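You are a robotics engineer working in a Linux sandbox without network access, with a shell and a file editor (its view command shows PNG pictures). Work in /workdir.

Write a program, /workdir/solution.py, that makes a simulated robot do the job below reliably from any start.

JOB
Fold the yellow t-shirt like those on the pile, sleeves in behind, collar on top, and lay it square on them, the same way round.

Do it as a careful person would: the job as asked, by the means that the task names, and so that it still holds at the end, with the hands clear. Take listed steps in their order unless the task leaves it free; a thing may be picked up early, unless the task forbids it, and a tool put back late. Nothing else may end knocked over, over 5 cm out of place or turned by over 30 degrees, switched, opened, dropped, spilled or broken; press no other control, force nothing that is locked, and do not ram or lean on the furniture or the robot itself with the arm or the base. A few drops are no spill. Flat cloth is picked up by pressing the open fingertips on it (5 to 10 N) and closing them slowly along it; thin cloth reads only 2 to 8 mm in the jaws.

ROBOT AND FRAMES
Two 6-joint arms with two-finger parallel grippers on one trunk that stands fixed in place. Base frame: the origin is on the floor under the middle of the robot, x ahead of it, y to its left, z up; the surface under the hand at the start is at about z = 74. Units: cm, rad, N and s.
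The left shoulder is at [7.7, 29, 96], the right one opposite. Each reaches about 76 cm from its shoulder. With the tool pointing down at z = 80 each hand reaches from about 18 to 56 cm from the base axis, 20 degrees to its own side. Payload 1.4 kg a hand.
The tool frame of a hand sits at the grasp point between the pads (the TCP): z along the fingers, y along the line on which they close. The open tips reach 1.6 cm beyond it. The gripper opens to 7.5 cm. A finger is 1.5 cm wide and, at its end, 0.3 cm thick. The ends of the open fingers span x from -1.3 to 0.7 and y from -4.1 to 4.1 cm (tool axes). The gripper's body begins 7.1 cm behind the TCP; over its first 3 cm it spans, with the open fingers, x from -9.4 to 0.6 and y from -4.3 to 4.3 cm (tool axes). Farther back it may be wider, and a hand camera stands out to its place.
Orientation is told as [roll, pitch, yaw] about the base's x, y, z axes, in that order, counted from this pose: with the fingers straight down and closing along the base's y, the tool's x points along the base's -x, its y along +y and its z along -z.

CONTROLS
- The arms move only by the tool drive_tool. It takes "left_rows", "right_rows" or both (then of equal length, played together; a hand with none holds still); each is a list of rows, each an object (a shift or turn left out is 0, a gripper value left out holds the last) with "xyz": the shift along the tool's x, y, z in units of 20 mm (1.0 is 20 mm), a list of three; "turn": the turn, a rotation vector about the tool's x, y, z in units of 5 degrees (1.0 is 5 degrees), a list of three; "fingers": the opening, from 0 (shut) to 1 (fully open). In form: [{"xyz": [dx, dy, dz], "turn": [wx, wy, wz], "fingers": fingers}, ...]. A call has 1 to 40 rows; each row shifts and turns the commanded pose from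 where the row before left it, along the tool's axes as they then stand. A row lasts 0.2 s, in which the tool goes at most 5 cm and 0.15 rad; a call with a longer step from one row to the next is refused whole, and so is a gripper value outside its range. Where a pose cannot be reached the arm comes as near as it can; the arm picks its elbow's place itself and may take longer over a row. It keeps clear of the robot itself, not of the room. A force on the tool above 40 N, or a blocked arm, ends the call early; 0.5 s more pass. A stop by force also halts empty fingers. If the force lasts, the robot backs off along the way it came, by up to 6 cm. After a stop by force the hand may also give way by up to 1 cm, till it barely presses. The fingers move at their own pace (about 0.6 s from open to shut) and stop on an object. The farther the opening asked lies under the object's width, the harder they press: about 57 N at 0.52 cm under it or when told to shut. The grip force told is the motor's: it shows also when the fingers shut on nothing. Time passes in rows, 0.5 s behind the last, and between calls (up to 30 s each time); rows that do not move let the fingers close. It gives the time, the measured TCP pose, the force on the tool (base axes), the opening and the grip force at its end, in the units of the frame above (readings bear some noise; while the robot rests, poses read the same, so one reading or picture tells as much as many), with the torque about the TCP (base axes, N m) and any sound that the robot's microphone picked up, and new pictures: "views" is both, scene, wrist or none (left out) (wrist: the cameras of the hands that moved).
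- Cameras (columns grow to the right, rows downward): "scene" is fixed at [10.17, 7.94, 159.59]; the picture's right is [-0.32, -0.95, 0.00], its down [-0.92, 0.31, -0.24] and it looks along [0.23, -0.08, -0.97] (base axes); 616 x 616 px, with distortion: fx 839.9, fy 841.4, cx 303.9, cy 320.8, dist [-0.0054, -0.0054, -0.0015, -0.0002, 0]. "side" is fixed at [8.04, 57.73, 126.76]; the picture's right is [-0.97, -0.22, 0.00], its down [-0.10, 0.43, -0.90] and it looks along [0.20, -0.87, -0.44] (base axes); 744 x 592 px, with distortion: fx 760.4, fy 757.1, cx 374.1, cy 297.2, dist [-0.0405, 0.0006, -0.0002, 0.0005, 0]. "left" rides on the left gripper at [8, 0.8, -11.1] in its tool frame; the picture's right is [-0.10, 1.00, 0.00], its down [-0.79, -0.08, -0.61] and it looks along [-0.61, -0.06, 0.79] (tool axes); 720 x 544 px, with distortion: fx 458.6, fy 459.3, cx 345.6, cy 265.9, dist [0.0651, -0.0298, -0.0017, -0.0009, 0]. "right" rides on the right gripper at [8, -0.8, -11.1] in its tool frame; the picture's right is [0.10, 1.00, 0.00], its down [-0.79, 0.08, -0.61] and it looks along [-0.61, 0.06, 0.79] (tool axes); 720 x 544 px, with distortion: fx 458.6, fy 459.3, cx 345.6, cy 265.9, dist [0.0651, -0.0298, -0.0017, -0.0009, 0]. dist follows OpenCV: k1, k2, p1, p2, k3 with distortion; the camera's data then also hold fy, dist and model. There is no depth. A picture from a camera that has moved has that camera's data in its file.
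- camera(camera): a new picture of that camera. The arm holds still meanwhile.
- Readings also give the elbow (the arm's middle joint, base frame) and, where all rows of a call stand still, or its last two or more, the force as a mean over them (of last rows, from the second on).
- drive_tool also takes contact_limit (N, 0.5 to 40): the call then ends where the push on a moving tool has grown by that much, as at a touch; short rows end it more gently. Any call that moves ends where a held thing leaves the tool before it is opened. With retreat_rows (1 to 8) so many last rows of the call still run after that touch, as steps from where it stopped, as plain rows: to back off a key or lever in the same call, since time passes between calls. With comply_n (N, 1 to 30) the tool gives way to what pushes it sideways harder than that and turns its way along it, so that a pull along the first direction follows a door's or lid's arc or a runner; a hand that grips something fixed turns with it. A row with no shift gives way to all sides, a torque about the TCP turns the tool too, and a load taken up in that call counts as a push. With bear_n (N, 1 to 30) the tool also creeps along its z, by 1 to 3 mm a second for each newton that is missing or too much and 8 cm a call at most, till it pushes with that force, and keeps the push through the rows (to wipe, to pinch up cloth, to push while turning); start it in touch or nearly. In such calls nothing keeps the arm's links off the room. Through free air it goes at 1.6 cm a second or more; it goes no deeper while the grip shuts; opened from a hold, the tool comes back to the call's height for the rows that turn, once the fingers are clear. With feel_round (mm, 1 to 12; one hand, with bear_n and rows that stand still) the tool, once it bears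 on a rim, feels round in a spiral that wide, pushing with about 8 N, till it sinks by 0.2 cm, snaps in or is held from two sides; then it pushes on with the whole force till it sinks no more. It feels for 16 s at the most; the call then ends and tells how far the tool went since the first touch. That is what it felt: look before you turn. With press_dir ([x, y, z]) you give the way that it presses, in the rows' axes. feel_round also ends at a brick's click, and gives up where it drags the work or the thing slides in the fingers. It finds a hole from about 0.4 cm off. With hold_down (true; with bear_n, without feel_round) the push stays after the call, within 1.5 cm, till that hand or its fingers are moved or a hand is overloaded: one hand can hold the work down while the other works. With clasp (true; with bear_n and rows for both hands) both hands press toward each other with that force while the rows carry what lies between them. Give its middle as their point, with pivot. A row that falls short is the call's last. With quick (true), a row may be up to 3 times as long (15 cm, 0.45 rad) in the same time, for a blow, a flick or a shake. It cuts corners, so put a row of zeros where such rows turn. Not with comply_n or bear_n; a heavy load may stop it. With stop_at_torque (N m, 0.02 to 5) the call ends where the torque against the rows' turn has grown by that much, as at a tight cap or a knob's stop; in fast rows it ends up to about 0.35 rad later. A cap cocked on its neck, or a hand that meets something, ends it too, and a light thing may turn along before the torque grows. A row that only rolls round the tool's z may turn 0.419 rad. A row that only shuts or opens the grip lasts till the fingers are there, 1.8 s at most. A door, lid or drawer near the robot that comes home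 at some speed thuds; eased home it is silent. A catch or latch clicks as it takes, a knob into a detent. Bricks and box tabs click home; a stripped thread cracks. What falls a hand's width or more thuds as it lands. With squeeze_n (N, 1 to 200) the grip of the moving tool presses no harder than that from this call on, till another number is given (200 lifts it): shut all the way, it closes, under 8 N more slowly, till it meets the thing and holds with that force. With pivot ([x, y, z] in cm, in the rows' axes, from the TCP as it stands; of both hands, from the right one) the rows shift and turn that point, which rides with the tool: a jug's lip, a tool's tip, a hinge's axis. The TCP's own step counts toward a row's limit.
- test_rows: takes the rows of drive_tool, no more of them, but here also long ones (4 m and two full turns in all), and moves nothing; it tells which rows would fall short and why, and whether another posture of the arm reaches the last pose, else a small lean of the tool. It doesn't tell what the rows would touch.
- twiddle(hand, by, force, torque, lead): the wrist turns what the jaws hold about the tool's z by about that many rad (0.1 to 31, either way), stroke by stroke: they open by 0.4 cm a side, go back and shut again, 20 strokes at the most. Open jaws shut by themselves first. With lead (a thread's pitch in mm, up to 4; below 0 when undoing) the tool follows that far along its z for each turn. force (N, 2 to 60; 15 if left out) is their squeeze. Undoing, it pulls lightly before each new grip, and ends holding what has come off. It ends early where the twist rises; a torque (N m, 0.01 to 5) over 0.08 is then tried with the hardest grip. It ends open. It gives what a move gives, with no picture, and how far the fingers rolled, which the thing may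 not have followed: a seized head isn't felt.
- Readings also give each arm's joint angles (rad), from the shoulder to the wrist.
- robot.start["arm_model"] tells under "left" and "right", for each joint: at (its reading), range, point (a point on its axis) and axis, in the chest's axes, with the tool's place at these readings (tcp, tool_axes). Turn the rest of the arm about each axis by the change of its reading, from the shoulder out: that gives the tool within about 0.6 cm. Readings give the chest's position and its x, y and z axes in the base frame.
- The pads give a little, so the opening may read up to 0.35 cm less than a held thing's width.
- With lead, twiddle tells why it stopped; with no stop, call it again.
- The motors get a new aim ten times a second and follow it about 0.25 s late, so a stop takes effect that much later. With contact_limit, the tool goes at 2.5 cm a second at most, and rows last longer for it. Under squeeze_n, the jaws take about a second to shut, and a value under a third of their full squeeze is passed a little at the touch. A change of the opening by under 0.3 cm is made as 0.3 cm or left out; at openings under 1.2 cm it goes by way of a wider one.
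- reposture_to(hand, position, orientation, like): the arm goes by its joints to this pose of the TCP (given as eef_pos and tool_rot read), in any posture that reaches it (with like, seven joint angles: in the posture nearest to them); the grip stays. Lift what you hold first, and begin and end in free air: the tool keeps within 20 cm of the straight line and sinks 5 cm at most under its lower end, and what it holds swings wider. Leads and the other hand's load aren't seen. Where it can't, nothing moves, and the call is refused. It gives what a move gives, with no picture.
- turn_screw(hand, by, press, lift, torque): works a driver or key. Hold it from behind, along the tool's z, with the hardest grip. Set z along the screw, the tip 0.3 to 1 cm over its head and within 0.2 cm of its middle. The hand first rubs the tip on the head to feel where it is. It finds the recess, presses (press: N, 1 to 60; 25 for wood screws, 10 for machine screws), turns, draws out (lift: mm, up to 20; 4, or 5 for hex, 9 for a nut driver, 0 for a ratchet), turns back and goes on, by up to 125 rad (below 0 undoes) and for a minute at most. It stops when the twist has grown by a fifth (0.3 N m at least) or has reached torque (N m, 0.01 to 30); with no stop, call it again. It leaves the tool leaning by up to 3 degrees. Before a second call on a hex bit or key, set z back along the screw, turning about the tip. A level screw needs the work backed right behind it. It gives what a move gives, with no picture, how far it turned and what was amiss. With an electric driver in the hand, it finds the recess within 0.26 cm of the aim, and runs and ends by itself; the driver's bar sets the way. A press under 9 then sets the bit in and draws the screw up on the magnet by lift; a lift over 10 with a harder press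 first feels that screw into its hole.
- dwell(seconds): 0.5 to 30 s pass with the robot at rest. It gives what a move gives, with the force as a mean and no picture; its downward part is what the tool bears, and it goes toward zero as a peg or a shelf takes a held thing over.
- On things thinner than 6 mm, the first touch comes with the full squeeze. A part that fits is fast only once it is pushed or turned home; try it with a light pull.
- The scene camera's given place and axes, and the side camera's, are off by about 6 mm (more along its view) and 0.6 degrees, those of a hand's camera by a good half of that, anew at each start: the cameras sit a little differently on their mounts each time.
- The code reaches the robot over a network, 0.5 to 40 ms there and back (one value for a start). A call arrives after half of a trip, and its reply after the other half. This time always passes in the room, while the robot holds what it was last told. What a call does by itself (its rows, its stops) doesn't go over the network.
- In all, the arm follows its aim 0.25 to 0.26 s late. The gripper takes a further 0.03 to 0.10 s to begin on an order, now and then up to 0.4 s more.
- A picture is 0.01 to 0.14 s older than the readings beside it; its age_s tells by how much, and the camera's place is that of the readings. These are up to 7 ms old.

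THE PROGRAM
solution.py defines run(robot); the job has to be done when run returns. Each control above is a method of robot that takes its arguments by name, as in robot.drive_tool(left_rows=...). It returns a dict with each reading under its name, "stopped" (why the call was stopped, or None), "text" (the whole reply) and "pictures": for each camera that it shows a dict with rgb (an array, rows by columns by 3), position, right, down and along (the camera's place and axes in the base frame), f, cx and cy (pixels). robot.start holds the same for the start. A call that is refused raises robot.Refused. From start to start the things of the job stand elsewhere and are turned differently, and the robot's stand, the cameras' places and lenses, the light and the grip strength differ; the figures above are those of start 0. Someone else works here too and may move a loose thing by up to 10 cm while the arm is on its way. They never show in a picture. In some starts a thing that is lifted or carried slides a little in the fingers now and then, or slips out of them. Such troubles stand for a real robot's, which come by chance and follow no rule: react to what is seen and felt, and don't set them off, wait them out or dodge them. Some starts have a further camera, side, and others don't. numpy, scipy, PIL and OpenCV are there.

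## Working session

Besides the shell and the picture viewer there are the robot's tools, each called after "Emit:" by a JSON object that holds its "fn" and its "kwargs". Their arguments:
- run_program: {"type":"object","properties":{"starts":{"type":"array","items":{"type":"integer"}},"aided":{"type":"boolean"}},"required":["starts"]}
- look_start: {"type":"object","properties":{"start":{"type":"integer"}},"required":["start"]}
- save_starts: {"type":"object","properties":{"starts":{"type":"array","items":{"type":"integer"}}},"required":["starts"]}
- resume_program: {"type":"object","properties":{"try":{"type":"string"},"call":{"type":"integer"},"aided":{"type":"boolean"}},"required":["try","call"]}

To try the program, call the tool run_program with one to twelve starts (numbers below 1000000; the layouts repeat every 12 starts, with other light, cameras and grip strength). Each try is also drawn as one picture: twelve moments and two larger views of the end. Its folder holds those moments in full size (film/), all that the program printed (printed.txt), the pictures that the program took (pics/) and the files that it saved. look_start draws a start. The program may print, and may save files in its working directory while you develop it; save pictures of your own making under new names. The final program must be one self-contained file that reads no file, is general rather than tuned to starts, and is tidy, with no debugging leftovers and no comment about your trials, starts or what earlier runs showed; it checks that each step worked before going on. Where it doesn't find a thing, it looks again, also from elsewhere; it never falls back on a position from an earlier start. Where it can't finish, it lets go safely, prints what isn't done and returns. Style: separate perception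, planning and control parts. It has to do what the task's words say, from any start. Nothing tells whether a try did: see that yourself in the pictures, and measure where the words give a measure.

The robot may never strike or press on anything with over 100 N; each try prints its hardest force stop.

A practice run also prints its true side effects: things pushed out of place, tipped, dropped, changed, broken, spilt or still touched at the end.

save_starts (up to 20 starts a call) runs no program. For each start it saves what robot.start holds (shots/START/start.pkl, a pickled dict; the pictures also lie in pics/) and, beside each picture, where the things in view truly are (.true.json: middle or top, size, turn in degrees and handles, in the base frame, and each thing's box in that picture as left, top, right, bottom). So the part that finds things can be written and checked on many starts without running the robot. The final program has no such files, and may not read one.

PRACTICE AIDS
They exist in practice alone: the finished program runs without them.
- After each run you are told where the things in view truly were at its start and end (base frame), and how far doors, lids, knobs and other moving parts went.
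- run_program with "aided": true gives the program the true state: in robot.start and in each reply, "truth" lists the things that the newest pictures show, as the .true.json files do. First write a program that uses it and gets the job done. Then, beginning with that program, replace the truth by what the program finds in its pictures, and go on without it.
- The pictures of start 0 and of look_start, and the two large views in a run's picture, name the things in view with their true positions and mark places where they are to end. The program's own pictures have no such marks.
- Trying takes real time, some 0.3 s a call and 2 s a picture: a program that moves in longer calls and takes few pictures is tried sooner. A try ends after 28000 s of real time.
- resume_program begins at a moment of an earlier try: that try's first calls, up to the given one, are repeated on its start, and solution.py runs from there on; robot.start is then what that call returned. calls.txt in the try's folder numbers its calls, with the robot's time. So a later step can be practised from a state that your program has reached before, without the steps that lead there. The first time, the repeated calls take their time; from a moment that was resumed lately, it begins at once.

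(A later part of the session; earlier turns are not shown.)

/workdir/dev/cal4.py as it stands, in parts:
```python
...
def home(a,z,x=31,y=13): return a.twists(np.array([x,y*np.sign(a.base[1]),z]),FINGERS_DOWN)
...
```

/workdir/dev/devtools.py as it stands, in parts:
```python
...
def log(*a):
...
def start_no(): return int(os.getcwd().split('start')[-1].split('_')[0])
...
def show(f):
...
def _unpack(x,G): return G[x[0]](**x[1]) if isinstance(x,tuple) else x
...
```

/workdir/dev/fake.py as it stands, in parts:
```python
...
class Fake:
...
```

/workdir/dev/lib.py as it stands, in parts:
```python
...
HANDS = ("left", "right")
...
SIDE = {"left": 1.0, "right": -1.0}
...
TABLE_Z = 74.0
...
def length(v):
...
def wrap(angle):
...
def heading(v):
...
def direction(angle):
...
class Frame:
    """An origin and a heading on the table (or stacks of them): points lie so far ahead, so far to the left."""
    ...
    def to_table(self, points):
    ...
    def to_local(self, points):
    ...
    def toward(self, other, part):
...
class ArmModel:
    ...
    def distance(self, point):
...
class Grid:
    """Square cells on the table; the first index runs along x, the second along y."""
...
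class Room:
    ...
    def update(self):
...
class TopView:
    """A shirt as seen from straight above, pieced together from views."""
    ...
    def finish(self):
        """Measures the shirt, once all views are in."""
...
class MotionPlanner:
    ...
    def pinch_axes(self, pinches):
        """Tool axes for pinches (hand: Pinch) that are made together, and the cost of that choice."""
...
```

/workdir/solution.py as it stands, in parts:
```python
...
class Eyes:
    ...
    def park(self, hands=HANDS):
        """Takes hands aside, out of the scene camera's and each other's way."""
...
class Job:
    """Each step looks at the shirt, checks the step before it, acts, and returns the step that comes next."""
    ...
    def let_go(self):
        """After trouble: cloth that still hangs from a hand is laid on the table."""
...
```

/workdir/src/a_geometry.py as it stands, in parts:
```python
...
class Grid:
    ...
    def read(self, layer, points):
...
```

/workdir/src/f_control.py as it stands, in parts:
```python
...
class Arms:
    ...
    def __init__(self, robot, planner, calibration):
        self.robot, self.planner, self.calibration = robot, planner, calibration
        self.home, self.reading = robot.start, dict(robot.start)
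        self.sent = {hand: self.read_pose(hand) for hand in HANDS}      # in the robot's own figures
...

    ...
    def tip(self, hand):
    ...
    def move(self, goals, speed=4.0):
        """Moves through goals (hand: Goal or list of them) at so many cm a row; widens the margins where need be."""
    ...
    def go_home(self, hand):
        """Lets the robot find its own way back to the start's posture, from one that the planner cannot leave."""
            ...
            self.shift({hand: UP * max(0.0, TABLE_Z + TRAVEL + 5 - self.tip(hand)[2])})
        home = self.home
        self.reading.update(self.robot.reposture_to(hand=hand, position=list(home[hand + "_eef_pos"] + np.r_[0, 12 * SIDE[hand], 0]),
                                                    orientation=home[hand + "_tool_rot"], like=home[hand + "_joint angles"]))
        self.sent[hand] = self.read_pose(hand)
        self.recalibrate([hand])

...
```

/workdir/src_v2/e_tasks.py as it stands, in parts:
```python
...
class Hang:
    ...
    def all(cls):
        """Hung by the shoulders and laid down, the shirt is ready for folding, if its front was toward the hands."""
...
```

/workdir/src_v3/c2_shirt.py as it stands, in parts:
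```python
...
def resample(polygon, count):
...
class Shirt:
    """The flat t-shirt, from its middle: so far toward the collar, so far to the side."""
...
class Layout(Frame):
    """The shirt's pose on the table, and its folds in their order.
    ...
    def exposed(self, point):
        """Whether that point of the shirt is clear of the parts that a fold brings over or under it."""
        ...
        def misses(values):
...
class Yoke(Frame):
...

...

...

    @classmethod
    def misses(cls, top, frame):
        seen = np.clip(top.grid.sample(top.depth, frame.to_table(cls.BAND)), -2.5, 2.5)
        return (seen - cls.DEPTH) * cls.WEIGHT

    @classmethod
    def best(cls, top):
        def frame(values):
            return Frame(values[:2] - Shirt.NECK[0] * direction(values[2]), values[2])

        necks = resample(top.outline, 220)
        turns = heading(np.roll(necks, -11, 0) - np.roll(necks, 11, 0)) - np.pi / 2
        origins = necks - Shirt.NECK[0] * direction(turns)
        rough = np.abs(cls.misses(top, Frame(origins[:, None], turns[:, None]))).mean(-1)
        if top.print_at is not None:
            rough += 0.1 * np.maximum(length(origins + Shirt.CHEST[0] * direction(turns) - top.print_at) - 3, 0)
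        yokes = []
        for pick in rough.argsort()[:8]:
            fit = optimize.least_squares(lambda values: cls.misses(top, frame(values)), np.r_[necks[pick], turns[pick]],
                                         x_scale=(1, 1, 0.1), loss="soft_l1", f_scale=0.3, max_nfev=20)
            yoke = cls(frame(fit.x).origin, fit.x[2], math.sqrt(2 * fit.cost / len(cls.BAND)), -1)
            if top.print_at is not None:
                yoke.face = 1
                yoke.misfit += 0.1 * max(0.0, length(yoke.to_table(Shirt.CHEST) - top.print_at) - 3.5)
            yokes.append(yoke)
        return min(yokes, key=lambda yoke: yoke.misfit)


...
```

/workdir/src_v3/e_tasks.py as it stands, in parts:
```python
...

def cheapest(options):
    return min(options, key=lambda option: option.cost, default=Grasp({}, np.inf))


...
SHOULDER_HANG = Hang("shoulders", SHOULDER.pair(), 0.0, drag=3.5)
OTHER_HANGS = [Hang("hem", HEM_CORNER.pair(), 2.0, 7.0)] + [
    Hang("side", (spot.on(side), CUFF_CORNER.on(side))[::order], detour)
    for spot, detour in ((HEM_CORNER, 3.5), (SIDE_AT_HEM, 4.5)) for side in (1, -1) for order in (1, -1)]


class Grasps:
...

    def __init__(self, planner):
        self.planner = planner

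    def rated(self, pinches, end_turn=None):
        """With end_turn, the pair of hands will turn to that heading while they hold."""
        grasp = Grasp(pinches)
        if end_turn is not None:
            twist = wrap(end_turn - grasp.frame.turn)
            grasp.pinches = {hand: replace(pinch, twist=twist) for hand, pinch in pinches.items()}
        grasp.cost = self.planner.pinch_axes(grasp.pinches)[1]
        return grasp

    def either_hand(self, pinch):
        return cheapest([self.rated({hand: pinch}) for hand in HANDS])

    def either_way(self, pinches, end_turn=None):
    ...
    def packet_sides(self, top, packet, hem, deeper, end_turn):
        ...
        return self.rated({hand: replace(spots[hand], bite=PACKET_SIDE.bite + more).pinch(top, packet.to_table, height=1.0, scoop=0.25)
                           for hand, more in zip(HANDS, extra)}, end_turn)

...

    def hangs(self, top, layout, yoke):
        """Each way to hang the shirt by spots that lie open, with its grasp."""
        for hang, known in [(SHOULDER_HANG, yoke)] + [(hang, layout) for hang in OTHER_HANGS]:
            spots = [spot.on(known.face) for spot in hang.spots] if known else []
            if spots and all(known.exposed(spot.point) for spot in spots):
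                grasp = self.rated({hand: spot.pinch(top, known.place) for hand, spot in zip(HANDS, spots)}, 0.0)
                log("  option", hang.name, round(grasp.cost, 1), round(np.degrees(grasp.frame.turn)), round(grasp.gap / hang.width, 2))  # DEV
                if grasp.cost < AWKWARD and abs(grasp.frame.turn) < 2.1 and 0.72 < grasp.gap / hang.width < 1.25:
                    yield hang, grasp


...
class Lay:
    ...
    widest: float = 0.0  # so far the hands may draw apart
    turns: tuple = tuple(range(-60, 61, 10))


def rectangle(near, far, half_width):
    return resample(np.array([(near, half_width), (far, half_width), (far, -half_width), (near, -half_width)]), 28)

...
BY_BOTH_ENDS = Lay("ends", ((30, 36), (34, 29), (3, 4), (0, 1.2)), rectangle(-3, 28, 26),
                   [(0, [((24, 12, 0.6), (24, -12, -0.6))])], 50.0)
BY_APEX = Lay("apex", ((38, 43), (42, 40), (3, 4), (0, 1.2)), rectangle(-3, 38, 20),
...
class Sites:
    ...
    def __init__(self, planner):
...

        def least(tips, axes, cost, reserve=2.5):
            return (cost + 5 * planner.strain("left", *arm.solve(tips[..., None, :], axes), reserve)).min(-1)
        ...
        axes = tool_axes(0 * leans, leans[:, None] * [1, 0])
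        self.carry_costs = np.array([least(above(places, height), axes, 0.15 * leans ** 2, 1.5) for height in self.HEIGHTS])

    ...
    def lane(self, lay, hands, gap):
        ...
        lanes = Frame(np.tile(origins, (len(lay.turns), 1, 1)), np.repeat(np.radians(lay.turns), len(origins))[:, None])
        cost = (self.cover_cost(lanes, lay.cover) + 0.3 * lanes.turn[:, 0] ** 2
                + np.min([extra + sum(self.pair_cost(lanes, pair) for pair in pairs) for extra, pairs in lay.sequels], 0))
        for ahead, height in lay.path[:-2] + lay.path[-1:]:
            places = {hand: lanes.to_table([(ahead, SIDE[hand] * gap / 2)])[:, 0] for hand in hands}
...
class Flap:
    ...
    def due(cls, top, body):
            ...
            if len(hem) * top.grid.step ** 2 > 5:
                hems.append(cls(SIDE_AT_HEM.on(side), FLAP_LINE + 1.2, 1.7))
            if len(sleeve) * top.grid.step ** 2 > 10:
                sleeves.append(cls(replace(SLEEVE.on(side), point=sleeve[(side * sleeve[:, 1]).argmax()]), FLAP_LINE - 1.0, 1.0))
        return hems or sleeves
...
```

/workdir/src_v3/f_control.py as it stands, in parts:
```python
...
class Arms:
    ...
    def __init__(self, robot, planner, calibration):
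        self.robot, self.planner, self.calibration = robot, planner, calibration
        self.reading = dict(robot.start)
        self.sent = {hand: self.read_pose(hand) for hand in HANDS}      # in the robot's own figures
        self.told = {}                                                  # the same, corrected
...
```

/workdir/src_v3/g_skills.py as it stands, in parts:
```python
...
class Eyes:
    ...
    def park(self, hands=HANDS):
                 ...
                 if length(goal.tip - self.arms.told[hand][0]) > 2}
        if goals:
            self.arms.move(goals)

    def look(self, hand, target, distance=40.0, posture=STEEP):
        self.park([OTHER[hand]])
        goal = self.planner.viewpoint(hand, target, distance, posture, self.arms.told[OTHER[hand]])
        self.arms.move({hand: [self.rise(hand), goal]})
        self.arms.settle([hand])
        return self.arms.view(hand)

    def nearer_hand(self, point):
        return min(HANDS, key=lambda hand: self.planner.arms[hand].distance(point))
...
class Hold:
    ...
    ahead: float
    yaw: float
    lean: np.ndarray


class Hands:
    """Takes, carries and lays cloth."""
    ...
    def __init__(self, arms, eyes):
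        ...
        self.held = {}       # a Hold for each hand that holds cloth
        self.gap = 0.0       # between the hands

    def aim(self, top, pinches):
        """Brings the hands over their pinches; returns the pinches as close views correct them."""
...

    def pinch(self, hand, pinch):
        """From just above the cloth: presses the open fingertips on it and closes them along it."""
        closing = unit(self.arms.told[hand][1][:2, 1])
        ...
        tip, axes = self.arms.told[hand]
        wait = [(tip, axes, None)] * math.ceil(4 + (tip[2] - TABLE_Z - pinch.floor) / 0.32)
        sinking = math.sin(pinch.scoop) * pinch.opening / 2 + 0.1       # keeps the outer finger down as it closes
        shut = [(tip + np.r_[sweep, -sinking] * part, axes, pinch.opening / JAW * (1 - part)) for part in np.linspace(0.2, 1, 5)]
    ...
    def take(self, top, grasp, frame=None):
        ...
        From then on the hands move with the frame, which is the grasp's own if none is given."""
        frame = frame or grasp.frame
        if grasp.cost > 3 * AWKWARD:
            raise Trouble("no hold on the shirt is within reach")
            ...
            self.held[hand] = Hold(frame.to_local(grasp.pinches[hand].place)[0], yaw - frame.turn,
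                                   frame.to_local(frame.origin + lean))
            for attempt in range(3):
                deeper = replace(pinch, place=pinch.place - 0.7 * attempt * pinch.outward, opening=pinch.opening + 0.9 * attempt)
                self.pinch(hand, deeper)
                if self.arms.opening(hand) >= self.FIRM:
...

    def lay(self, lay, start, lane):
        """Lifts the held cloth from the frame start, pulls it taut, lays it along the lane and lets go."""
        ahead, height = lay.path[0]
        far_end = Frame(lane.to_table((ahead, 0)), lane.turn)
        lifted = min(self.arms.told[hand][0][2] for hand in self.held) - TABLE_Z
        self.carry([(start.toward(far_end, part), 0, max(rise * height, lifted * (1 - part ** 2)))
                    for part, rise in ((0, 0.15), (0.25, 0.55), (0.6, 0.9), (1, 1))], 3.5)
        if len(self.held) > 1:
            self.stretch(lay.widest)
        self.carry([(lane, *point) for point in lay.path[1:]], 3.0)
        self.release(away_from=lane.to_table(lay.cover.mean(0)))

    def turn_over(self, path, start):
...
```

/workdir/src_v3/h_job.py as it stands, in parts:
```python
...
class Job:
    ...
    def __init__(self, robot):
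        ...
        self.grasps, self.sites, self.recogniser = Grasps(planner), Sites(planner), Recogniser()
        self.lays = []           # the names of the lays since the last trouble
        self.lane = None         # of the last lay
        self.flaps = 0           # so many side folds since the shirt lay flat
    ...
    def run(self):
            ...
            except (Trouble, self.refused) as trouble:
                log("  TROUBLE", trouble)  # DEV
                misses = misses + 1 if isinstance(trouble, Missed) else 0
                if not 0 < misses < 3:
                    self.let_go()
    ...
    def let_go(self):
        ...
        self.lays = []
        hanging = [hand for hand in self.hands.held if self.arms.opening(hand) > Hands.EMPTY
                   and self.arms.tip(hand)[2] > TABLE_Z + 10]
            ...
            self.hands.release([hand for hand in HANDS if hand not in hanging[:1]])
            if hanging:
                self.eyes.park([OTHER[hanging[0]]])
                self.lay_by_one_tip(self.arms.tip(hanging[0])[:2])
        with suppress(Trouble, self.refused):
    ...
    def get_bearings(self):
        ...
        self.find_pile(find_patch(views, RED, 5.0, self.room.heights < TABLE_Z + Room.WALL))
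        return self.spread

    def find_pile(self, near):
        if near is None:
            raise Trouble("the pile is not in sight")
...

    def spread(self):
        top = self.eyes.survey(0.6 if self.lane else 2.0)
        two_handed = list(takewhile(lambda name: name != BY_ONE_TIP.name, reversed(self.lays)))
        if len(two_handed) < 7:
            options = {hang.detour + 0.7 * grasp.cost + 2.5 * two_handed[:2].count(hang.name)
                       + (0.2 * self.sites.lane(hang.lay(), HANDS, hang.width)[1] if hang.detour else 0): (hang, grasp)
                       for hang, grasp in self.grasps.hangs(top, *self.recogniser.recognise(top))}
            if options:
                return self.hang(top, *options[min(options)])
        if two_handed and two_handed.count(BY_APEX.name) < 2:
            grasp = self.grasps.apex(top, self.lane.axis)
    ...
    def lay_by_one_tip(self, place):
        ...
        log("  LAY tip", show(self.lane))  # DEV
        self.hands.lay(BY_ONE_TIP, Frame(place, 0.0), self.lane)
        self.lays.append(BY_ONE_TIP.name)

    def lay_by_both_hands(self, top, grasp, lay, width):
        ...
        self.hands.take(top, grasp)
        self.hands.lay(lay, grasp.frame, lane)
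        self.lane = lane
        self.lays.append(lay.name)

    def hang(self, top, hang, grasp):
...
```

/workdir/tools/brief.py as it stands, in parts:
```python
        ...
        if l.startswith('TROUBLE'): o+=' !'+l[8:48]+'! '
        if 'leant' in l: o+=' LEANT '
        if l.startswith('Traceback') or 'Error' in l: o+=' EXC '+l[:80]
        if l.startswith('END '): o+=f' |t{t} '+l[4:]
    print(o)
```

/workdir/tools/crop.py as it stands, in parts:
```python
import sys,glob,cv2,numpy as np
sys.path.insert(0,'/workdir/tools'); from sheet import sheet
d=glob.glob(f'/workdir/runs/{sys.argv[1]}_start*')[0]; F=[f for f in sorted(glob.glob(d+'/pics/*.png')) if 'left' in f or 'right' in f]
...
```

View /workdir/v/a.jpg

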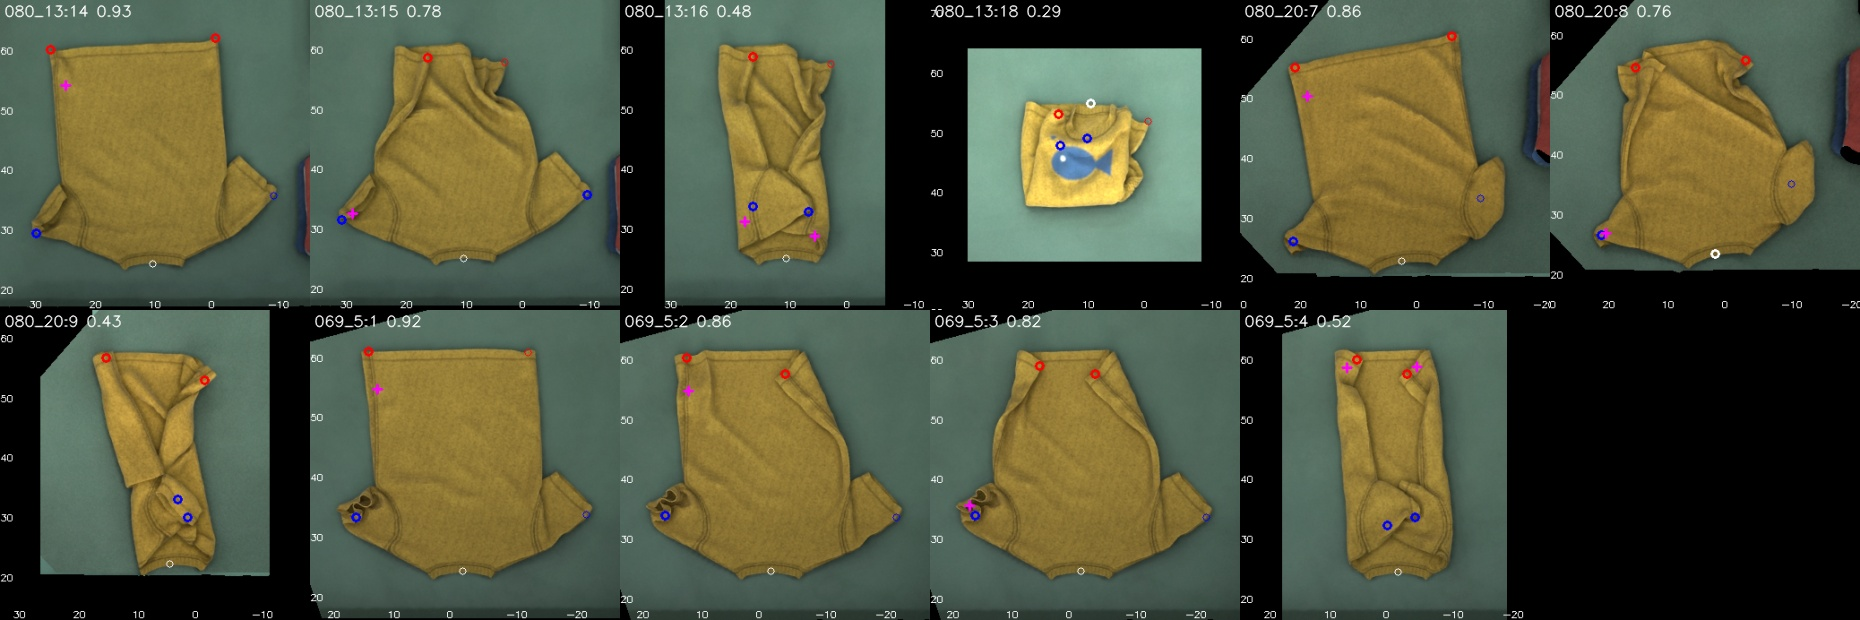

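```bash
cd /workdir && cat tools/sub.py && cat > /tmp/ed.py <<'E'
import sys; sys.path.insert(0,'/workdir/tools')
from sub import sub
sub('src/e_tasks.py',
("def least(tips, axes, cost, reserve=2.5):","def least(tips, axes, cost, reserve=3.3):"),
("0.15 * leans ** 2, 1.5) for","0.15 * leans ** 2, 2.3) for"),
('''OTHER_HANGS = [Hang("hem", HEM_CORNER.pair(), 2.0, 7.0)] + [
    Hang("side", (spot.on(side), CUFF_CORNER.on(side))[::order], detour)
    for spot, detour in ((HEM_CORNER, 3.5), (SIDE_AT_HEM, 4.5)) for side in (1, -1) for order in (1, -1)]
''','''OTHER_HANGS = [Hang("hem", HEM_CORNER.pair(), 2.0, 7.0)] + [
    Hang("side", (HEM_CORNER.on(side), CUFF_CORNER.on(side))[::order], 3.5) for side in (1, -1) for order in (1, -1)]
'''),
('''    def __init__(self, planner):
        self.planner = planner

    def rated(self, pinches, end_turn=None):
        """With end_turn, the pair of hands will turn to that heading while they hold."""
        grasp = Grasp(pinches)
        if end_turn is not None:
            twist = wrap(end_turn - grasp.frame.turn)
            grasp.pinches = {hand: replace(pinch, twist=twist) for hand, pinch in pinches.items()}
        grasp.cost = self.planner.pinch_axes(grasp.pinches)[1]
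        return grasp
''','''    def __init__(self, planner):
        self.planner = planner
        self.failed = []         # hand and place of the pinches that came to nothing, as the shirt lies now

    def rated(self, pinches, end_turn=None, hanging=True):
        """With end_turn, the pair of hands will turn to that heading while they hold."""
        grasp = Grasp(pinches)
        if end_turn is not None:
            turn = grasp.frame.turn
            grasp.pinches = {hand: replace(pinch, twist=wrap(end_turn - turn) + hanging * flip_twist(heading(pinch.outward) - turn))
                             for hand, pinch in pinches.items()}
        failed = any(hand in pinches and length(pinches[hand].place - place) < 3 for hand, place in self.failed)
        grasp.cost = self.planner.pinch_axes(grasp.pinches)[1] + AWKWARD * failed
        return grasp
'''),
("for hand, more in zip(HANDS, extra)}, end_turn)","for hand, more in zip(HANDS, extra)}, end_turn, hanging=False)"),
('''def cheapest(options):''','''def flip_twist(outward):
    """Cloth that lies behind the hands is turned over as it is laid ahead of them, so each pinch is mirrored.

    This is the turn that it takes, for a pinch that points that way from straight ahead."""
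    return -1.2 * math.sin(2 * outward) * (math.cos(outward) > 0)


def cheapest(options):'''),
('''    def hangs(self, top, layout, yoke):
        """Each way to hang the shirt by spots that lie open, with its grasp."""
        for hang, known in [(SHOULDER_HANG, yoke)] + [(hang, layout) for hang in OTHER_HANGS]:
            spots = [spot.on(known.face) for spot in hang.spots] if known else []
            if spots and all(known.exposed(spot.point) for spot in spots):
                grasp = self.rated({hand: spot.pinch(top, known.place) for hand, spot in zip(HANDS, spots)}, 0.0)
                log("  option", hang.name, round(grasp.cost, 1), round(np.degrees(grasp.frame.turn)), round(grasp.gap / hang.width, 2))  # DEV
                if grasp.cost < AWKWARD and abs(grasp.frame.turn) < 2.1 and 0.72 < grasp.gap / hang.width < 1.25:
                    yield hang, grasp
''','''    def for_hang(self, top, hang, known):
        """The grasp for that hang, if its spots lie open and within reach; known is a layout or a yoke."""
        spots = [spot.on(known.face) for spot in hang.spots] if known else []
        if not spots or not all(known.exposed(spot.point) for spot in spots):
            return None
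        grasp = self.rated({hand: spot.pinch(top, known.place) for hand, spot in zip(HANDS, spots)}, 0.0)
        log("  option", hang.name, round(grasp.cost, 1), round(np.degrees(grasp.frame.turn)), round(grasp.gap / hang.width, 2))  # DEV
        return grasp if grasp.cost < AWKWARD and abs(grasp.frame.turn) < 2.1 and 0.72 < grasp.gap / hang.width < 1.25 else None
'''),
('''[(0, [((24, 12, 0.6), (24, -12, -0.6))])], 50.0)''','''[(0, [((24, 12, 0.6), (24, -12, -0.6)), ((-2, 22, -1.2), (-2, -22, 1.2))])], 50.0)'''),
('''        cost = (self.cover_cost(lanes, lay.cover) + 0.3 * lanes.turn[:, 0] ** 2
                + np.min([extra + sum(self.pair_cost(lanes, pair) for pair in pairs) for extra, pairs in lay.sequels], 0))
''','''        sequel = np.min([extra + sum(self.pair_cost(lanes, pair) for pair in pairs) for extra, pairs in lay.sequels], 0)
        cost = self.cover_cost(lanes, lay.cover) + 0.3 * lanes.turn[:, 0] ** 2 + np.minimum(sequel, 6.4 + sequel / 5)
'''),
("SIDE_AT_HEM.on(side), FLAP_LINE + 1.2, 1.7)","SIDE_AT_HEM.on(side), FLAP_LINE + 0.7, 1.7)"),
("FLAP_LINE - 1.0, 1.0)","FLAP_LINE - 0.1, 1.0)"),
('''    turns: tuple = tuple(range(-60, 61, 10))
''','''    turns: tuple = tuple(range(-60, 61, 10))

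    def shortened(self, part):
        return replace(self, path=tuple(np.multiply(point, part) for point in self.path[:-2]) + self.path[-2:])
'''),
)
sub('src/c2_shirt.py',
('''    @classmethod
    def best(cls, top):
        def frame(values):
            return Frame(values[:2] - Shirt.NECK[0] * direction(values[2]), values[2])

        necks = resample(top.outline, 220)
''','''    @classmethod
    def near(cls, top, neck, turn):
        """The best fit near that place and heading of the neck."""
        def frame(values):
            return Frame(values[:2] - Shirt.NECK[0] * direction(values[2]), values[2])

        fit = optimize.least_squares(lambda values: cls.misses(top, frame(values)), np.r_[neck, turn],
                                     x_scale=(1, 1, 0.1), loss="soft_l1", f_scale=0.3, max_nfev=20)
        yoke = cls(frame(fit.x).origin, fit.x[2], math.sqrt(2 * fit.cost / len(cls.BAND)), -1)
        if top.print_at is not None:
            yoke.face = 1
            yoke.misfit += 0.1 * max(0.0, length(yoke.to_table(Shirt.CHEST) - top.print_at) - 3.5)
        return yoke

    @classmethod
    def best(cls, top):
        necks = resample(top.outline, 220)
'''),
('''        yokes = []
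        for pick in rough.argsort()[:8]:
            fit = optimize.least_squares(lambda values: cls.misses(top, frame(values)), np.r_[necks[pick], turns[pick]],
                                         x_scale=(1, 1, 0.1), loss="soft_l1", f_scale=0.3, max_nfev=20)
            yoke = cls(frame(fit.x).origin, fit.x[2], math.sqrt(2 * fit.cost / len(cls.BAND)), -1)
            if top.print_at is not None:
                yoke.face = 1
                yoke.misfit += 0.1 * max(0.0, length(yoke.to_table(Shirt.CHEST) - top.print_at) - 3.5)
            yokes.append(yoke)
        return min(yokes, key=lambda yoke: yoke.misfit)
''','''        return min((cls.near(top, necks[pick], turns[pick]) for pick in rough.argsort()[:8]), key=lambda yoke: yoke.misfit)
'''))
sub('src/f_control.py',
("self.home, self.reading = robot.start, dict(robot.start)","self.reading = dict(robot.start)\n        self.home = {hand: robot.start[hand + \"_joint angles\"] for hand in HANDS}"),
('''        home = self.home
        self.reading.update(self.robot.reposture_to(hand=hand, position=list(home[hand + "_eef_pos"] + np.r_[0, 12 * SIDE[hand], 0]),
                                                    orientation=home[hand + "_tool_rot"], like=home[hand + "_joint angles"]))
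''','''        log("  GO HOME", hand)  # DEV
        self.reading.update(self.robot.reposture_to(hand=hand, position=[31.0, 30.0 * SIDE[hand], TABLE_Z + 24],
                                                    orientation=[0.0, 0.0, 0.0], like=list(self.home[hand])))
'''))
sub('src/g_skills.py',
('''        if goals:
            self.arms.move(goals)
''','''        try:
            if goals:
                self.arms.move(goals)
        except NoWay:
            for hand in sorted(goals, key=lambda hand: -SIDE[hand] * self.arms.tip(hand)[1]):
                try:
                    self.arms.move({hand: goals[hand]})
                except NoWay:
                    self.arms.go_home(hand)
                    self.arms.move({hand: goals[hand][-1]})
'''),
('''    yaw: float
    lean: np.ndarray

''','''    yaw: float
    lean: np.ndarray
    outward: float

'''),
('''        self.gap = 0.0       # between the hands
''','''        self.gap = 0.0       # between the hands
        self.tried = {}      # the pinches last asked for
'''),
('''    def pinch(self, hand, pinch):
        """From just above the cloth: presses the open fingertips on it and closes them along it."""''','''    def pinch(self, hand, pinch, patience=4):
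        """From just above the cloth: presses the open fingertips on it and closes them along it."""'''),
('''        wait = [(tip, axes, None)] * math.ceil(4 + (tip[2] - TABLE_Z - pinch.floor) / 0.32)
''','''        creep = np.interp(self.planner.arms[hand].distance(tip), (28, 40), (0.17, 0.32))      # in a row; less near the shoulder
        wait = [(tip, axes, None)] * min(34, math.ceil(patience + (tip[2] - TABLE_Z - pinch.floor) / creep))
'''),
('''        frame = frame or grasp.frame
        if grasp.cost''','''        frame, self.tried = frame or grasp.frame, grasp.pinches
        if grasp.cost'''),
('''                                   frame.to_local(frame.origin + lean))''','''                                   frame.to_local(frame.origin + lean), heading(pinch.outward) - frame.turn)'''),
("self.pinch(hand, deeper)","self.pinch(hand, deeper, 4 + 3 * attempt)"),
('''    def lay(self, lay, start, lane):
        """Lifts the held cloth from the frame start, pulls it taut, lays it along the lane and lets go."""
        ahead, height = lay.path[0]
        far_end = Frame(lane.to_table((ahead, 0)), lane.turn)
        lifted = min(self.arms.told[hand][0][2] for hand in self.held) - TABLE_Z
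        self.carry([(start.toward(far_end, part), 0, max(rise * height, lifted * (1 - part ** 2)))
                    for part, rise in ((0, 0.15), (0.25, 0.55), (0.6, 0.9), (1, 1))], 3.5)
        if len(self.held) > 1:
            self.stretch(lay.widest)
        self.carry([(lane, *point) for point in lay.path[1:]], 3.0)
        self.release(away_from=lane.to_table(lay.cover.mean(0)))
''','''    def carry_along(self, lay, stations, speed):
        """Carries the cloth through the stations of a lay, which is shortened where it is out of reach."""
        for part in (1.0, 0.9):
            with suppress(NoWay):
                return self.carry(stations(lay.shortened(part).path), speed)
            log("  SHORTER", part)  # DEV
        return self.carry(stations(lay.shortened(0.8).path), speed)

    def lift(self, lay, start, lane):
        """Lifts the held cloth from the frame start to the far end of the lane; two hands pull it taut there."""
        def stations(path):
            far_end = Frame(lane.to_table((path[0][0], 0)), lane.turn)
            return [(start.toward(far_end, part), 0, max(rise * path[0][1], lifted * (1 - part ** 2)))
                    for part, rise in ((0, 0.15), (0.25, 0.55), (0.6, 0.9), (1, 1))]

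        lifted = min(self.arms.told[hand][0][2] for hand in self.held) - TABLE_Z
        for hold in self.held.values():
            hold.yaw += flip_twist(hold.outward)
        self.carry_along(lay, stations, 3.5)
        if len(self.held) > 1:
            self.stretch(lay.widest)

    def lay(self, lay, lane):
        """Lays the hanging cloth along the lane and lets go."""
        self.carry_along(lay, lambda path: [(lane, *point) for point in path], 3.0)
        self.release(away_from=lane.to_table(lay.cover.mean(0)))
'''))
sub('src/h_job.py',
('''                log("  TROUBLE", trouble)  # DEV
''','''                log("  TROUBLE", trouble)  # DEV
                self.grasps.failed += [(hand, pinch.place) for hand, pinch in self.hands.tried.items()]
'''),
('''        self.lays = []
        hanging = [''','''        hanging = ['''),
('''            if hanging:
                self.eyes.park''','''            if hanging:
                self.lays = []
                self.eyes.park'''),
('''    def spread(self):
        top = self.eyes.survey(0.6 if self.lane else 2.0)
        two_handed = list(takewhile(lambda name: name != BY_ONE_TIP.name, reversed(self.lays)))
        if len(two_handed) < 7:
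            options = {hang.detour + 0.7 * grasp.cost + 2.5 * two_handed[:2].count(hang.name)
                       + (0.2 * self.sites.lane(hang.lay(), HANDS, hang.width)[1] if hang.detour else 0): (hang, grasp)
                       for hang, grasp in self.grasps.hangs(top, *self.recogniser.recognise(top))}
            if options:
                return self.hang(top, *options[min(options)])
''','''    def best_hang(self, top, earlier):
        """The hang that leads soonest to a flat shirt, with its grasp; earlier are the lays before it, the last first."""
        layout, yoke = self.recogniser.recognise(top)
        grasp = self.grasps.for_hang(top, SHOULDER_HANG, yoke) if earlier[:1] != [SHOULDER_HANG.name] else None
        options = [(0.7 * grasp.cost, SHOULDER_HANG, grasp)] if grasp else []
        for hang in OTHER_HANGS:
            grasp = self.grasps.for_hang(top, hang, layout)
            if grasp and earlier[:3].count(hang.name) < 2:
                cost = 0.7 * grasp.cost + 0.2 * self.sites.lane(hang.lay(), HANDS, hang.width)[1]
                options.append((hang.detour + cost + 1.5 * earlier[:2].count(hang.name), hang, grasp))
        return min(options, key=lambda option: option[0])[1:] if options else None

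    def spread(self, top=None):
        top = top or self.eyes.survey(0.6 if self.lane else 2.0)
        two_handed = list(takewhile(lambda name: name != BY_ONE_TIP.name, reversed(self.lays)))
        best = self.best_hang(top, two_handed) if len(two_handed) < 11 else None
        if best:
            return self.hang(top, *best)
'''),
('''        self.hands.lay(BY_ONE_TIP, Frame(place, 0.0), self.lane)
        self.lays.append(BY_ONE_TIP.name)
''','''        self.hands.lift(BY_ONE_TIP, Frame(place, 0.0), self.lane)
        self.lay_down(BY_ONE_TIP)
'''),
('''        self.hands.lay(lay, grasp.frame, lane)
        self.lane = lane
        self.lays.append(lay.name)
''','''        self.hands.lift(lay, grasp.frame, lane)
        self.lane = lane if abs(self.hands.gap - width) < 4 else self.sites.lane(lay, HANDS, self.hands.gap)[0]
        if self.lane is not lane: log("  RELANE", show(self.lane))  # DEV
        self.lay_down(lay)

    def lay_down(self, lay):
        self.hands.lay(lay, self.lane)
        self.lays.append(lay.name)
        self.hands.tried, self.grasps.failed = {}, []
'''),
('''            return self.spread
        self.expected, self.flaps = body, 0
        return self.fold_sides(top)
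''','''            return self.lay_again(top)
        self.expected, self.flaps = body, 0
        self.lays = []
        return self.fold_sides(top)

    def lay_again(self, top):
        """Hanging by the shoulders once more mostly smooths the shirt, unless its collar has turned over."""
        yoke = Yoke.near(top, self.expected.to_table(Shirt.NECK), self.expected.turn)
        reach = np.ptp(self.expected.to_local(top.outline)[:, 0])
        log("  AGAIN", round(yoke.misfit, 2), round(reach, 1))  # DEV
        worth_it = reach > 35.0 and yoke.misfit < 0.6 and self.lays[-3:] != [SHOULDER_HANG.name] * 3
        grasp = self.grasps.for_hang(top, SHOULDER_HANG, yoke if worth_it and yoke.face < 0 else None)
        return self.hang(top, SHOULDER_HANG, grasp) if grasp else self.spread(top)
'''))
E
python3 /tmp/ed.py && python3 tools/build.py lib && cat > /tmp/t.py <<'E'
import sys,glob,pickle,re,numpy as np; sys.path[:0]=['/workdir/dev']
from lib import *
def load(f):
    d=pickle.load(open(f,'rb')); g=Grid(d['low'],d['low']+np.array(d['classes'].shape)*d['step'],d['step']); t=TopView(g,d['height']); t.classes=d['classes']; t.pattern=d['pattern'].astype(np.float32); t.truth=d['truth']; return t.finish()
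if __name__=='__main__':
  for d in sorted(glob.glob('/workdir/runs/080_start*')):
    n=0
    for l in open(d+'/log.txt'):
        if 'SURVEY' in l: n=int(l.split()[1])
        if l.strip().startswith('LAY shoulders'): x,y,a=map(float,re.search(r'\((.*?)\)',l)[1].split(',')); lane=Frame(np.array([x,y]),np.radians(a))
        if l.strip().startswith('FLAT'):
            top=load(d+f'/top{n:02d}.pkl'); e=Layout(lane.to_table(SHOULDER_HANG.laid(np.zeros(2))),lane.turn+np.pi,np.zeros((0,2)))
            yk=Yoke.near(top,e.to_table(Shirt.NECK),e.turn); neck=np.array([t for t in top.truth if 'yellow' in t['name']][0]['neck'])
            print(d[-2:],n,re.search('misfit (.{4})',l)[1],'yoke',round(yk.misfit,2),'len',np.ptp(e.to_local(top.outline)[:,0]).round(1),'neck err',(yk.to_local(neck)-Shirt.NECK).round(1),'moved',e.to_local(yk.to_table(Shirt.NECK)).round(1),np.degrees(wrap(yk.turn-e.turn)).round())
E
cp /tmp/t.py dev/loadtop.py; python3 /tmp/t.py
```

```text
def sub(p,*pairs):
    s=open(p).read()
    for a,b in pairs:
        assert a in s,(p,a)
        s=s.replace(a,b)
    open(p,'w').write(s)
12 8 0.66 yoke 0.36 len 38.6 neck err [ 0.4 -0.2] moved [18.2 -0.4] -8.0
12 11 0.48 yoke 0.28 len 38.2 neck err [0.1 0.1] moved [16.8  0.2] -3.0
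12 14 0.70 yoke 0.41 len 38.1 neck err [-0.5 -0.5] moved [17.  -1.1] -4.0
12 22 0.31 yoke 0.09 len 39.8 neck err [ 0.1 -0.1] moved [17.   0.5] 2.0
13 12 0.56 yoke 0.13 len 38.0 neck err [ 0.3 -0.1] moved [15.9  0.1] -1.0
13 14 0.34 yoke 0.14 len 38.4 neck err [0.4 0.1] moved [16.3  1.2] 2.0
15 12 2.11 yoke 0.8 len 30.9 neck err [25.3 -2.6] moved [-16.7   4.8] -4.0
15 19 0.72 yoke 0.35 len 37.0 neck err [-0.2 -1.4] moved [15.9  0.4] -1.0
15 22 0.68 yoke 0.43 len 37.5 neck err [-0.7 -0.8] moved [17. -2.] -2.0
15 25 0.91 yoke 0.36 len 37.4 neck err [ 0.1 -1.6] moved [15.5  0.6] -7.0
16 9 2.03 yoke 0.46 len 33.3 neck err [-5.4  3.2] moved [14.9 -1.3] -8.0
16 12 0.58 yoke 0.38 len 37.8 neck err [-0.3  0. ] moved [16.7 -0.5] 1.0
16 15 1.72 yoke 0.75 len 33.9 neck err [14.4 10. ] moved [-3.8 14. ] -77.0
16 21 2.37 yoke 0.92 len 25.4 neck err [ 6.  24.1] moved [-13.    5.5] -87.0
17 7 0.70 yoke 0.28 len 38.7 neck err [ 0.2 -0.5] moved [16.7 -0.6] -3.0
17 10 1.03 yoke 0.4 len 37.8 neck err [-0.  -1.2] moved [17.4 -1.3] -9.0
17 21 0.83 yoke 0.27 len 38.1 neck err [ 0.2 -0.4] moved [16. -1.] -1.0
17 23 0.39 yoke 0.18 len 39.1 neck err [ 0.3 -0.3] moved [16.4 -1.3] -1.0
18 8 2.02 yoke 0.83 len 33.1 neck err [21.3 11.5] moved [-12.8  12.8] -61.0
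18 11 0.80 yoke 0.3 len 37.2 neck err [-0.3  0.3] moved [17.5 -0. ] 1.0
18 14 1.65 yoke 0.38 len 33.0 neck err [-13.4  17.5] moved [ -6.9 -12.7] -90.0
18 22 1.92 yoke 0.35 len 33.3 neck err [ -5.9 -12.6] moved [15.3 10.8] -4.0
18 25 1.99 yoke 0.48 len 32.1 neck err [-5.5 -2. ] moved [13.9  3. ] -1.0
20 7 0.39 yoke 0.16 len 40.0 neck err [-0.3 -0.3] moved [18.4  3.2] 7.0
20 22 0.77 yoke 0.43 len 38.1 neck err [-1.1 -0.6] moved [15.9 -0.3] -3.0
21 9 1.73 yoke 0.46 len 33.8 neck err [-4.  -5.8] moved [13.9  2.9] 1.0
21 12 1.37 yoke 0.32 len 33.4 neck err [-3.9 -7. ] moved [14.3  6.8] 5.0
21 21 0.28 yoke 0.13 len 39.3 neck err [ 0.9 -0. ] moved [17.1  0.5] -4.0
22 11 0.82 yoke 0.35 len 36.7 neck err [-0.1 -0.6] moved [16.2  1.7] 4.0
22 14 1.80 yoke 0.37 len 32.9 neck err [-4.6  5.8] moved [13.1 -6.9] 1.0
23 13 1.37 yoke 0.35 len 37.7 neck err [-0.  -1.6] moved [17.8 -1.6] -7.0
```

```bash
cd /workdir && cat > exp/q1.py <<'E'
_due=Flap.due.__func__; _n=[0]
def due(cls,top,body):
    flaps=_due(cls,top,body)
    for f in flaps:
        f.end=2.0
        if f.spot.point[0]<-10:
            k=(start_no()+_n[0])%4; _n[0]+=1
            if k in(1,2): f.spot=replace(f.spot,point=np.array([-16.3,f.spot.point[1]]),bite=1.8); f.line=8.8
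            if k in(2,3): f.end=1.5
            log('  VARIANT',k,'side',np.sign(f.spot.point[1]))
    return flaps
Flap.due=classmethod(due)
_path=Flap.path
def path(s,body,pinch):
    p=_path(s,body,pinch); p[-1,2]=TABLE_Z+s.end; return p
Flap.path=path
E
python3 - <<'E'
import re
s=open('/workdir/tools/brief.py').read()
s=s.replace("    print(o)","    print(re.sub(r'( ![^!]*! )(\\1)+',r'\\1...',o)[:int(__import__('os').environ.get('L',420))])")
s=s.replace("        if 'leant' in l","        if l.startswith('GO HOME'): o+=' HOME '\n        if l.startswith('SHORTER'): o+='<'\n        if 'leant' in l")
open('/workdir/tools/brief.py','w').write(s)
E
python3 tools/build.py dev "CFG['max_t']=260" exp/q1.py && (timeout 280 python3 dev/fake.py 5 2>&1 | grep -v "^t=" | tail -30 | cut -c1-200)
```

```text
STEP spread t 190.7 call 158
  T [[31.6, -14.7, 75.7], [32.6, -11.6, 74.1], [37.8, -14.3, 74.1], [35.1, -0.2, 74.1]] [41.9, -10.6, 74.4] 0.24 80.1
  SURVEY 8 area 312 t 194.8 cpu 27 real 22
  SEEN None (48.6,-7.8,212) 0.3 -1
  ENDS 19.0 0.5
  pinch {'right': (array([ 44.6, -18.2]), 0.0, array([0., 0.]))} 0.12
  close right [-0.3  0.3] 0.75
  HELD [0.3] 0.0
  LAY tip (27.0,13.5,300)
STEP spread t 215.6 call 174
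  T [[31.6, -14.7, 75.7], [32.6, -11.6, 74.1], [37.8, -14.3, 74.1], [35.1, -0.2, 74.1]] [41.9, -10.6, 74.4] 0.24 80.1
  SURVEY 9 area 312 t 219.7 cpu 29 real 25
  SEEN None (48.6,-7.8,212) 0.3 -1
  ENDS 19.0 0.5
  pinch {'right': (array([ 44.6, -18.2]), 0.0, array([0., 0.]))} 0.12
  close right [-0.3  0.3] 0.76
  HELD [0.3] 0.0
  LAY tip (27.0,13.5,300)
STEP spread t 240.5 call 190
  T [[31.6, -14.7, 75.7], [32.6, -11.6, 74.1], [37.8, -14.3, 74.1], [35.1, -0.2, 74.1]] [41.9, -10.6, 74.4] 0.24 80.1
  SURVEY 10 area 312 t 244.6 cpu 31 real 27
  SEEN None (48.6,-7.8,212) 0.3 -1
  ENDS 19.0 0.5
  pinch {'right': (array([ 44.6, -18.2]), 0.0, array([0., 0.]))} 0.12
  close right [-0.3  0.3] 0.75
  HELD [0.3] 0.0
  LAY tip (27.0,13.5,300)
STEP spread t 265.4 call 206
END cpu 33 real 28
done 28.23123526573181
```

```bash
cd /workdir && cat > dev/replay.py <<'E'
"""replay.py run start first last: the planner on stored surveys with the stand-in robot"""
import sys,os,glob,pickle,numpy as np; sys.path[:0]=['/workdir','/workdir/dev']
run,n,first,last=sys.argv[1],int(sys.argv[2]),int(sys.argv[3]),int(sys.argv[4])
d=f'/tmp/fake_start{n}'; os.system(f'rm -rf {d}; mkdir {d}'); os.chdir(d)
import solution as S, fake, devtools
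def load(f):
    d=pickle.load(open(f,'rb')); g=S.Grid(d['low'],d['low']+np.array(d['classes'].shape)*d['step'],d['step']); t=S.TopView(g,d['height']); t.classes=d['classes']; t.pattern=d['pattern'].astype(np.float32); return t.finish()
R=f'/workdir/runs/{run}_start{n}'; job=S.Job(fake.Fake(n%60)); st=[pickle.load(open(f,'rb')) for f in sorted(glob.glob(R+'/state0*.pkl'))]
logl=open(R+'/log.txt').read().split('\n'); call=0
for l in logl:
    if l.startswith('STEP'): call=int(l.split()[5])
    if l.strip().startswith(f'SURVEY {first} '): break
s=[x for x in st if x['call']==call][0]; G=vars(S)
job.room.seen=s['seen']; job.room.pile=devtools._unpack(s['pile'],G); job.room.update()
for k in devtools.KEYS:
    if k in s: setattr(job,k,devtools._unpack(s[k],G))
k=[first]
def survey(*a):
    if k[0]>last: sys.exit()
    job.eyes.park(); k[0]+=1; print('--- top',k[0]-1); return load(R+f'/top{k[0]-1:02d}.pkl')
job.eyes.survey=job.eyes.survey_stack=survey; S.TopView.offset=lambda *a:(np.zeros(2),0.0)
step=getattr(job,s['step'])
while step:
    try: step=step()
    except S.Trouble as e: print('TROUBLE',e); job.let_go(); step=job.spread
E
python3 dev/replay.py 080 12 4 10 2>&1 | grep -v "^t=\|close\|HELD" | cut -c1-170; python3 dev/replay.py 080 13 14 15 2>&1 | grep -v "^t=\|close\|HELD" | cut -c1-170
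```

```text
--- top 4
  SEEN None (32.0,10.6,335) 0.28 -1
  pinch {'left': (array([46.5, 11. ]), 0.0, array([0., 0.]))} 0.01
  LAY tip (25.5,-12.0,50)
--- top 5
  SEEN None (42.9,-7.4,160) 0.27 -1
  ENDS 37.6 0.3
  LAY ends (27.0,6.0,0) 0.7
  pinch {'left': (array([47.1, 21. ]), 0.0, array([0., 0.])), 'right': (array([ 28.1, -11.5]), -10.0, array([ 4., -5.]))} 0.26
  GAP 37.6 50.8
  RELANE (27.0,6.0,0)
  violation 0.31
--- top 6
  SEEN None (26.0,7.8,327) 0.3 -1
  APEX 24.9 0.7
  LAY apex (25.5,0.0,0) 1.3
  pinch {'left': (array([25.6, 27.1]), 0.0, array([-12.,  -2.])), 'right': (array([44.3, 10.7]), -10.0, array([ 0., 36.]))} 0.75
  GAP 24.9 50.1
  RELANE (25.5,0.0,0)
  violation 1.67
  violation 1.63
--- top 7
  SEEN ('(43.2,3.4,281) folds[(104, 15.3)] misfit 0.82', -1) (43.5,3.9,274) 0.1 -1
  option shoulders 1.7 95 1.0
  option hem 2.3 102 0.7
  option side 0.6 -3 1.02
  option side 21.5 177 1.02
  LAY shoulders (28.5,0.0,0) 2.5
  pinch {'left': (array([32.9, -9.7]), -20.0, array([ 34., -34.])), 'right': (array([55.5, -7.6]), 10.0, array([22., 21.]))} 1.73
  GAP 22.7 29.9
  RELANE (28.5,0.0,0)
--- top 8
  FLAT (40.3,0.9,179) folds[] misfit 0.66 [17. 32.] None
  AGAIN 0.36 38.6
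  option shoulders 0.4 0 1.0
  LAY shoulders (28.5,0.0,0) 2.5
  pinch {'left': (array([28.4, 11.9]), 0.0, array([-4., -5.])), 'right': (array([ 28.2, -10.9]), -10.0, array([-2., 12.]))} 0.41
  GAP 22.9 30.1
  RELANE (28.5,0.0,0)
--- top 9
  FLAT (40.3,0.9,179) folds[] misfit 0.66 [17. 32.] None
  AGAIN 0.36 38.6
  option shoulders 0.4 0 1.0
  LAY shoulders (28.5,0.0,0) 2.5
  pinch {'left': (array([28.4, 11.9]), 0.0, array([-4., -5.])), 'right': (array([ 28.2, -10.9]), -10.0, array([-2., 12.]))} 0.41
  GAP 22.9 30.1
  RELANE (28.5,0.0,0)
--- top 10
  FLAT (39.7,2.2,163) folds[] misfit 1.53 [46. 28.] [47.1  1.2]
  AGAIN 1.42 34.9
  SEEN ('(39.8,0.4,2) folds[(180, 15.8)] misfit 1.08', 1) (39.5,0.4,359) 0.23 1
  option hem 0.3 2 1.01
  option side 7.1 102 0.73
  option side 3.3 -78 0.73
  option side 3.4 85 0.84
  option side 12.6 -95 0.84
  LAY hem (25.5,-1.5,0) 0.7
  pinch {'left': (array([30.1, 12.9]), 0.0, array([ 13., -12.])), 'right': (array([ 31.1, -12.5]), 0.0, array([8., 9.]))} 0.31
  GAP 25.4 32.6
  RELANE (25.5,1.5,0)
--- top 14
  FLAT (42.3,12.3,184) folds[] misfit 0.34 [49. 21.] None
  VARIANT 1 side 1.0
  VARIANT 2 side -1.0
  FLAP [-16.3  14.1]
  pinch {'right': (array([59.4,  1.4]), 0.0, array([42.,  3.]))} 0.55
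  FLAP [-16.3 -14.1]
  pinch {'left': (array([57.6, 25.6]), 0.0, array([18.,  1.]))} 0.1
--- top 15
  FLAP [ 6.8 22.2]
  pinch {'right': (array([36.9, -8.2]), 40.0, array([13., 13.]))} 3.21
  FLAP [  8.4 -19.7]
  pinch {'left': (array([32.6, 29.1]), 0.0, array([0., 0.]))} 0.0
```

```bash
cd /workdir && python3 tools/build.py dev "CFG['max_t']=760" exp/q1.py
```

```text
(no output)
```

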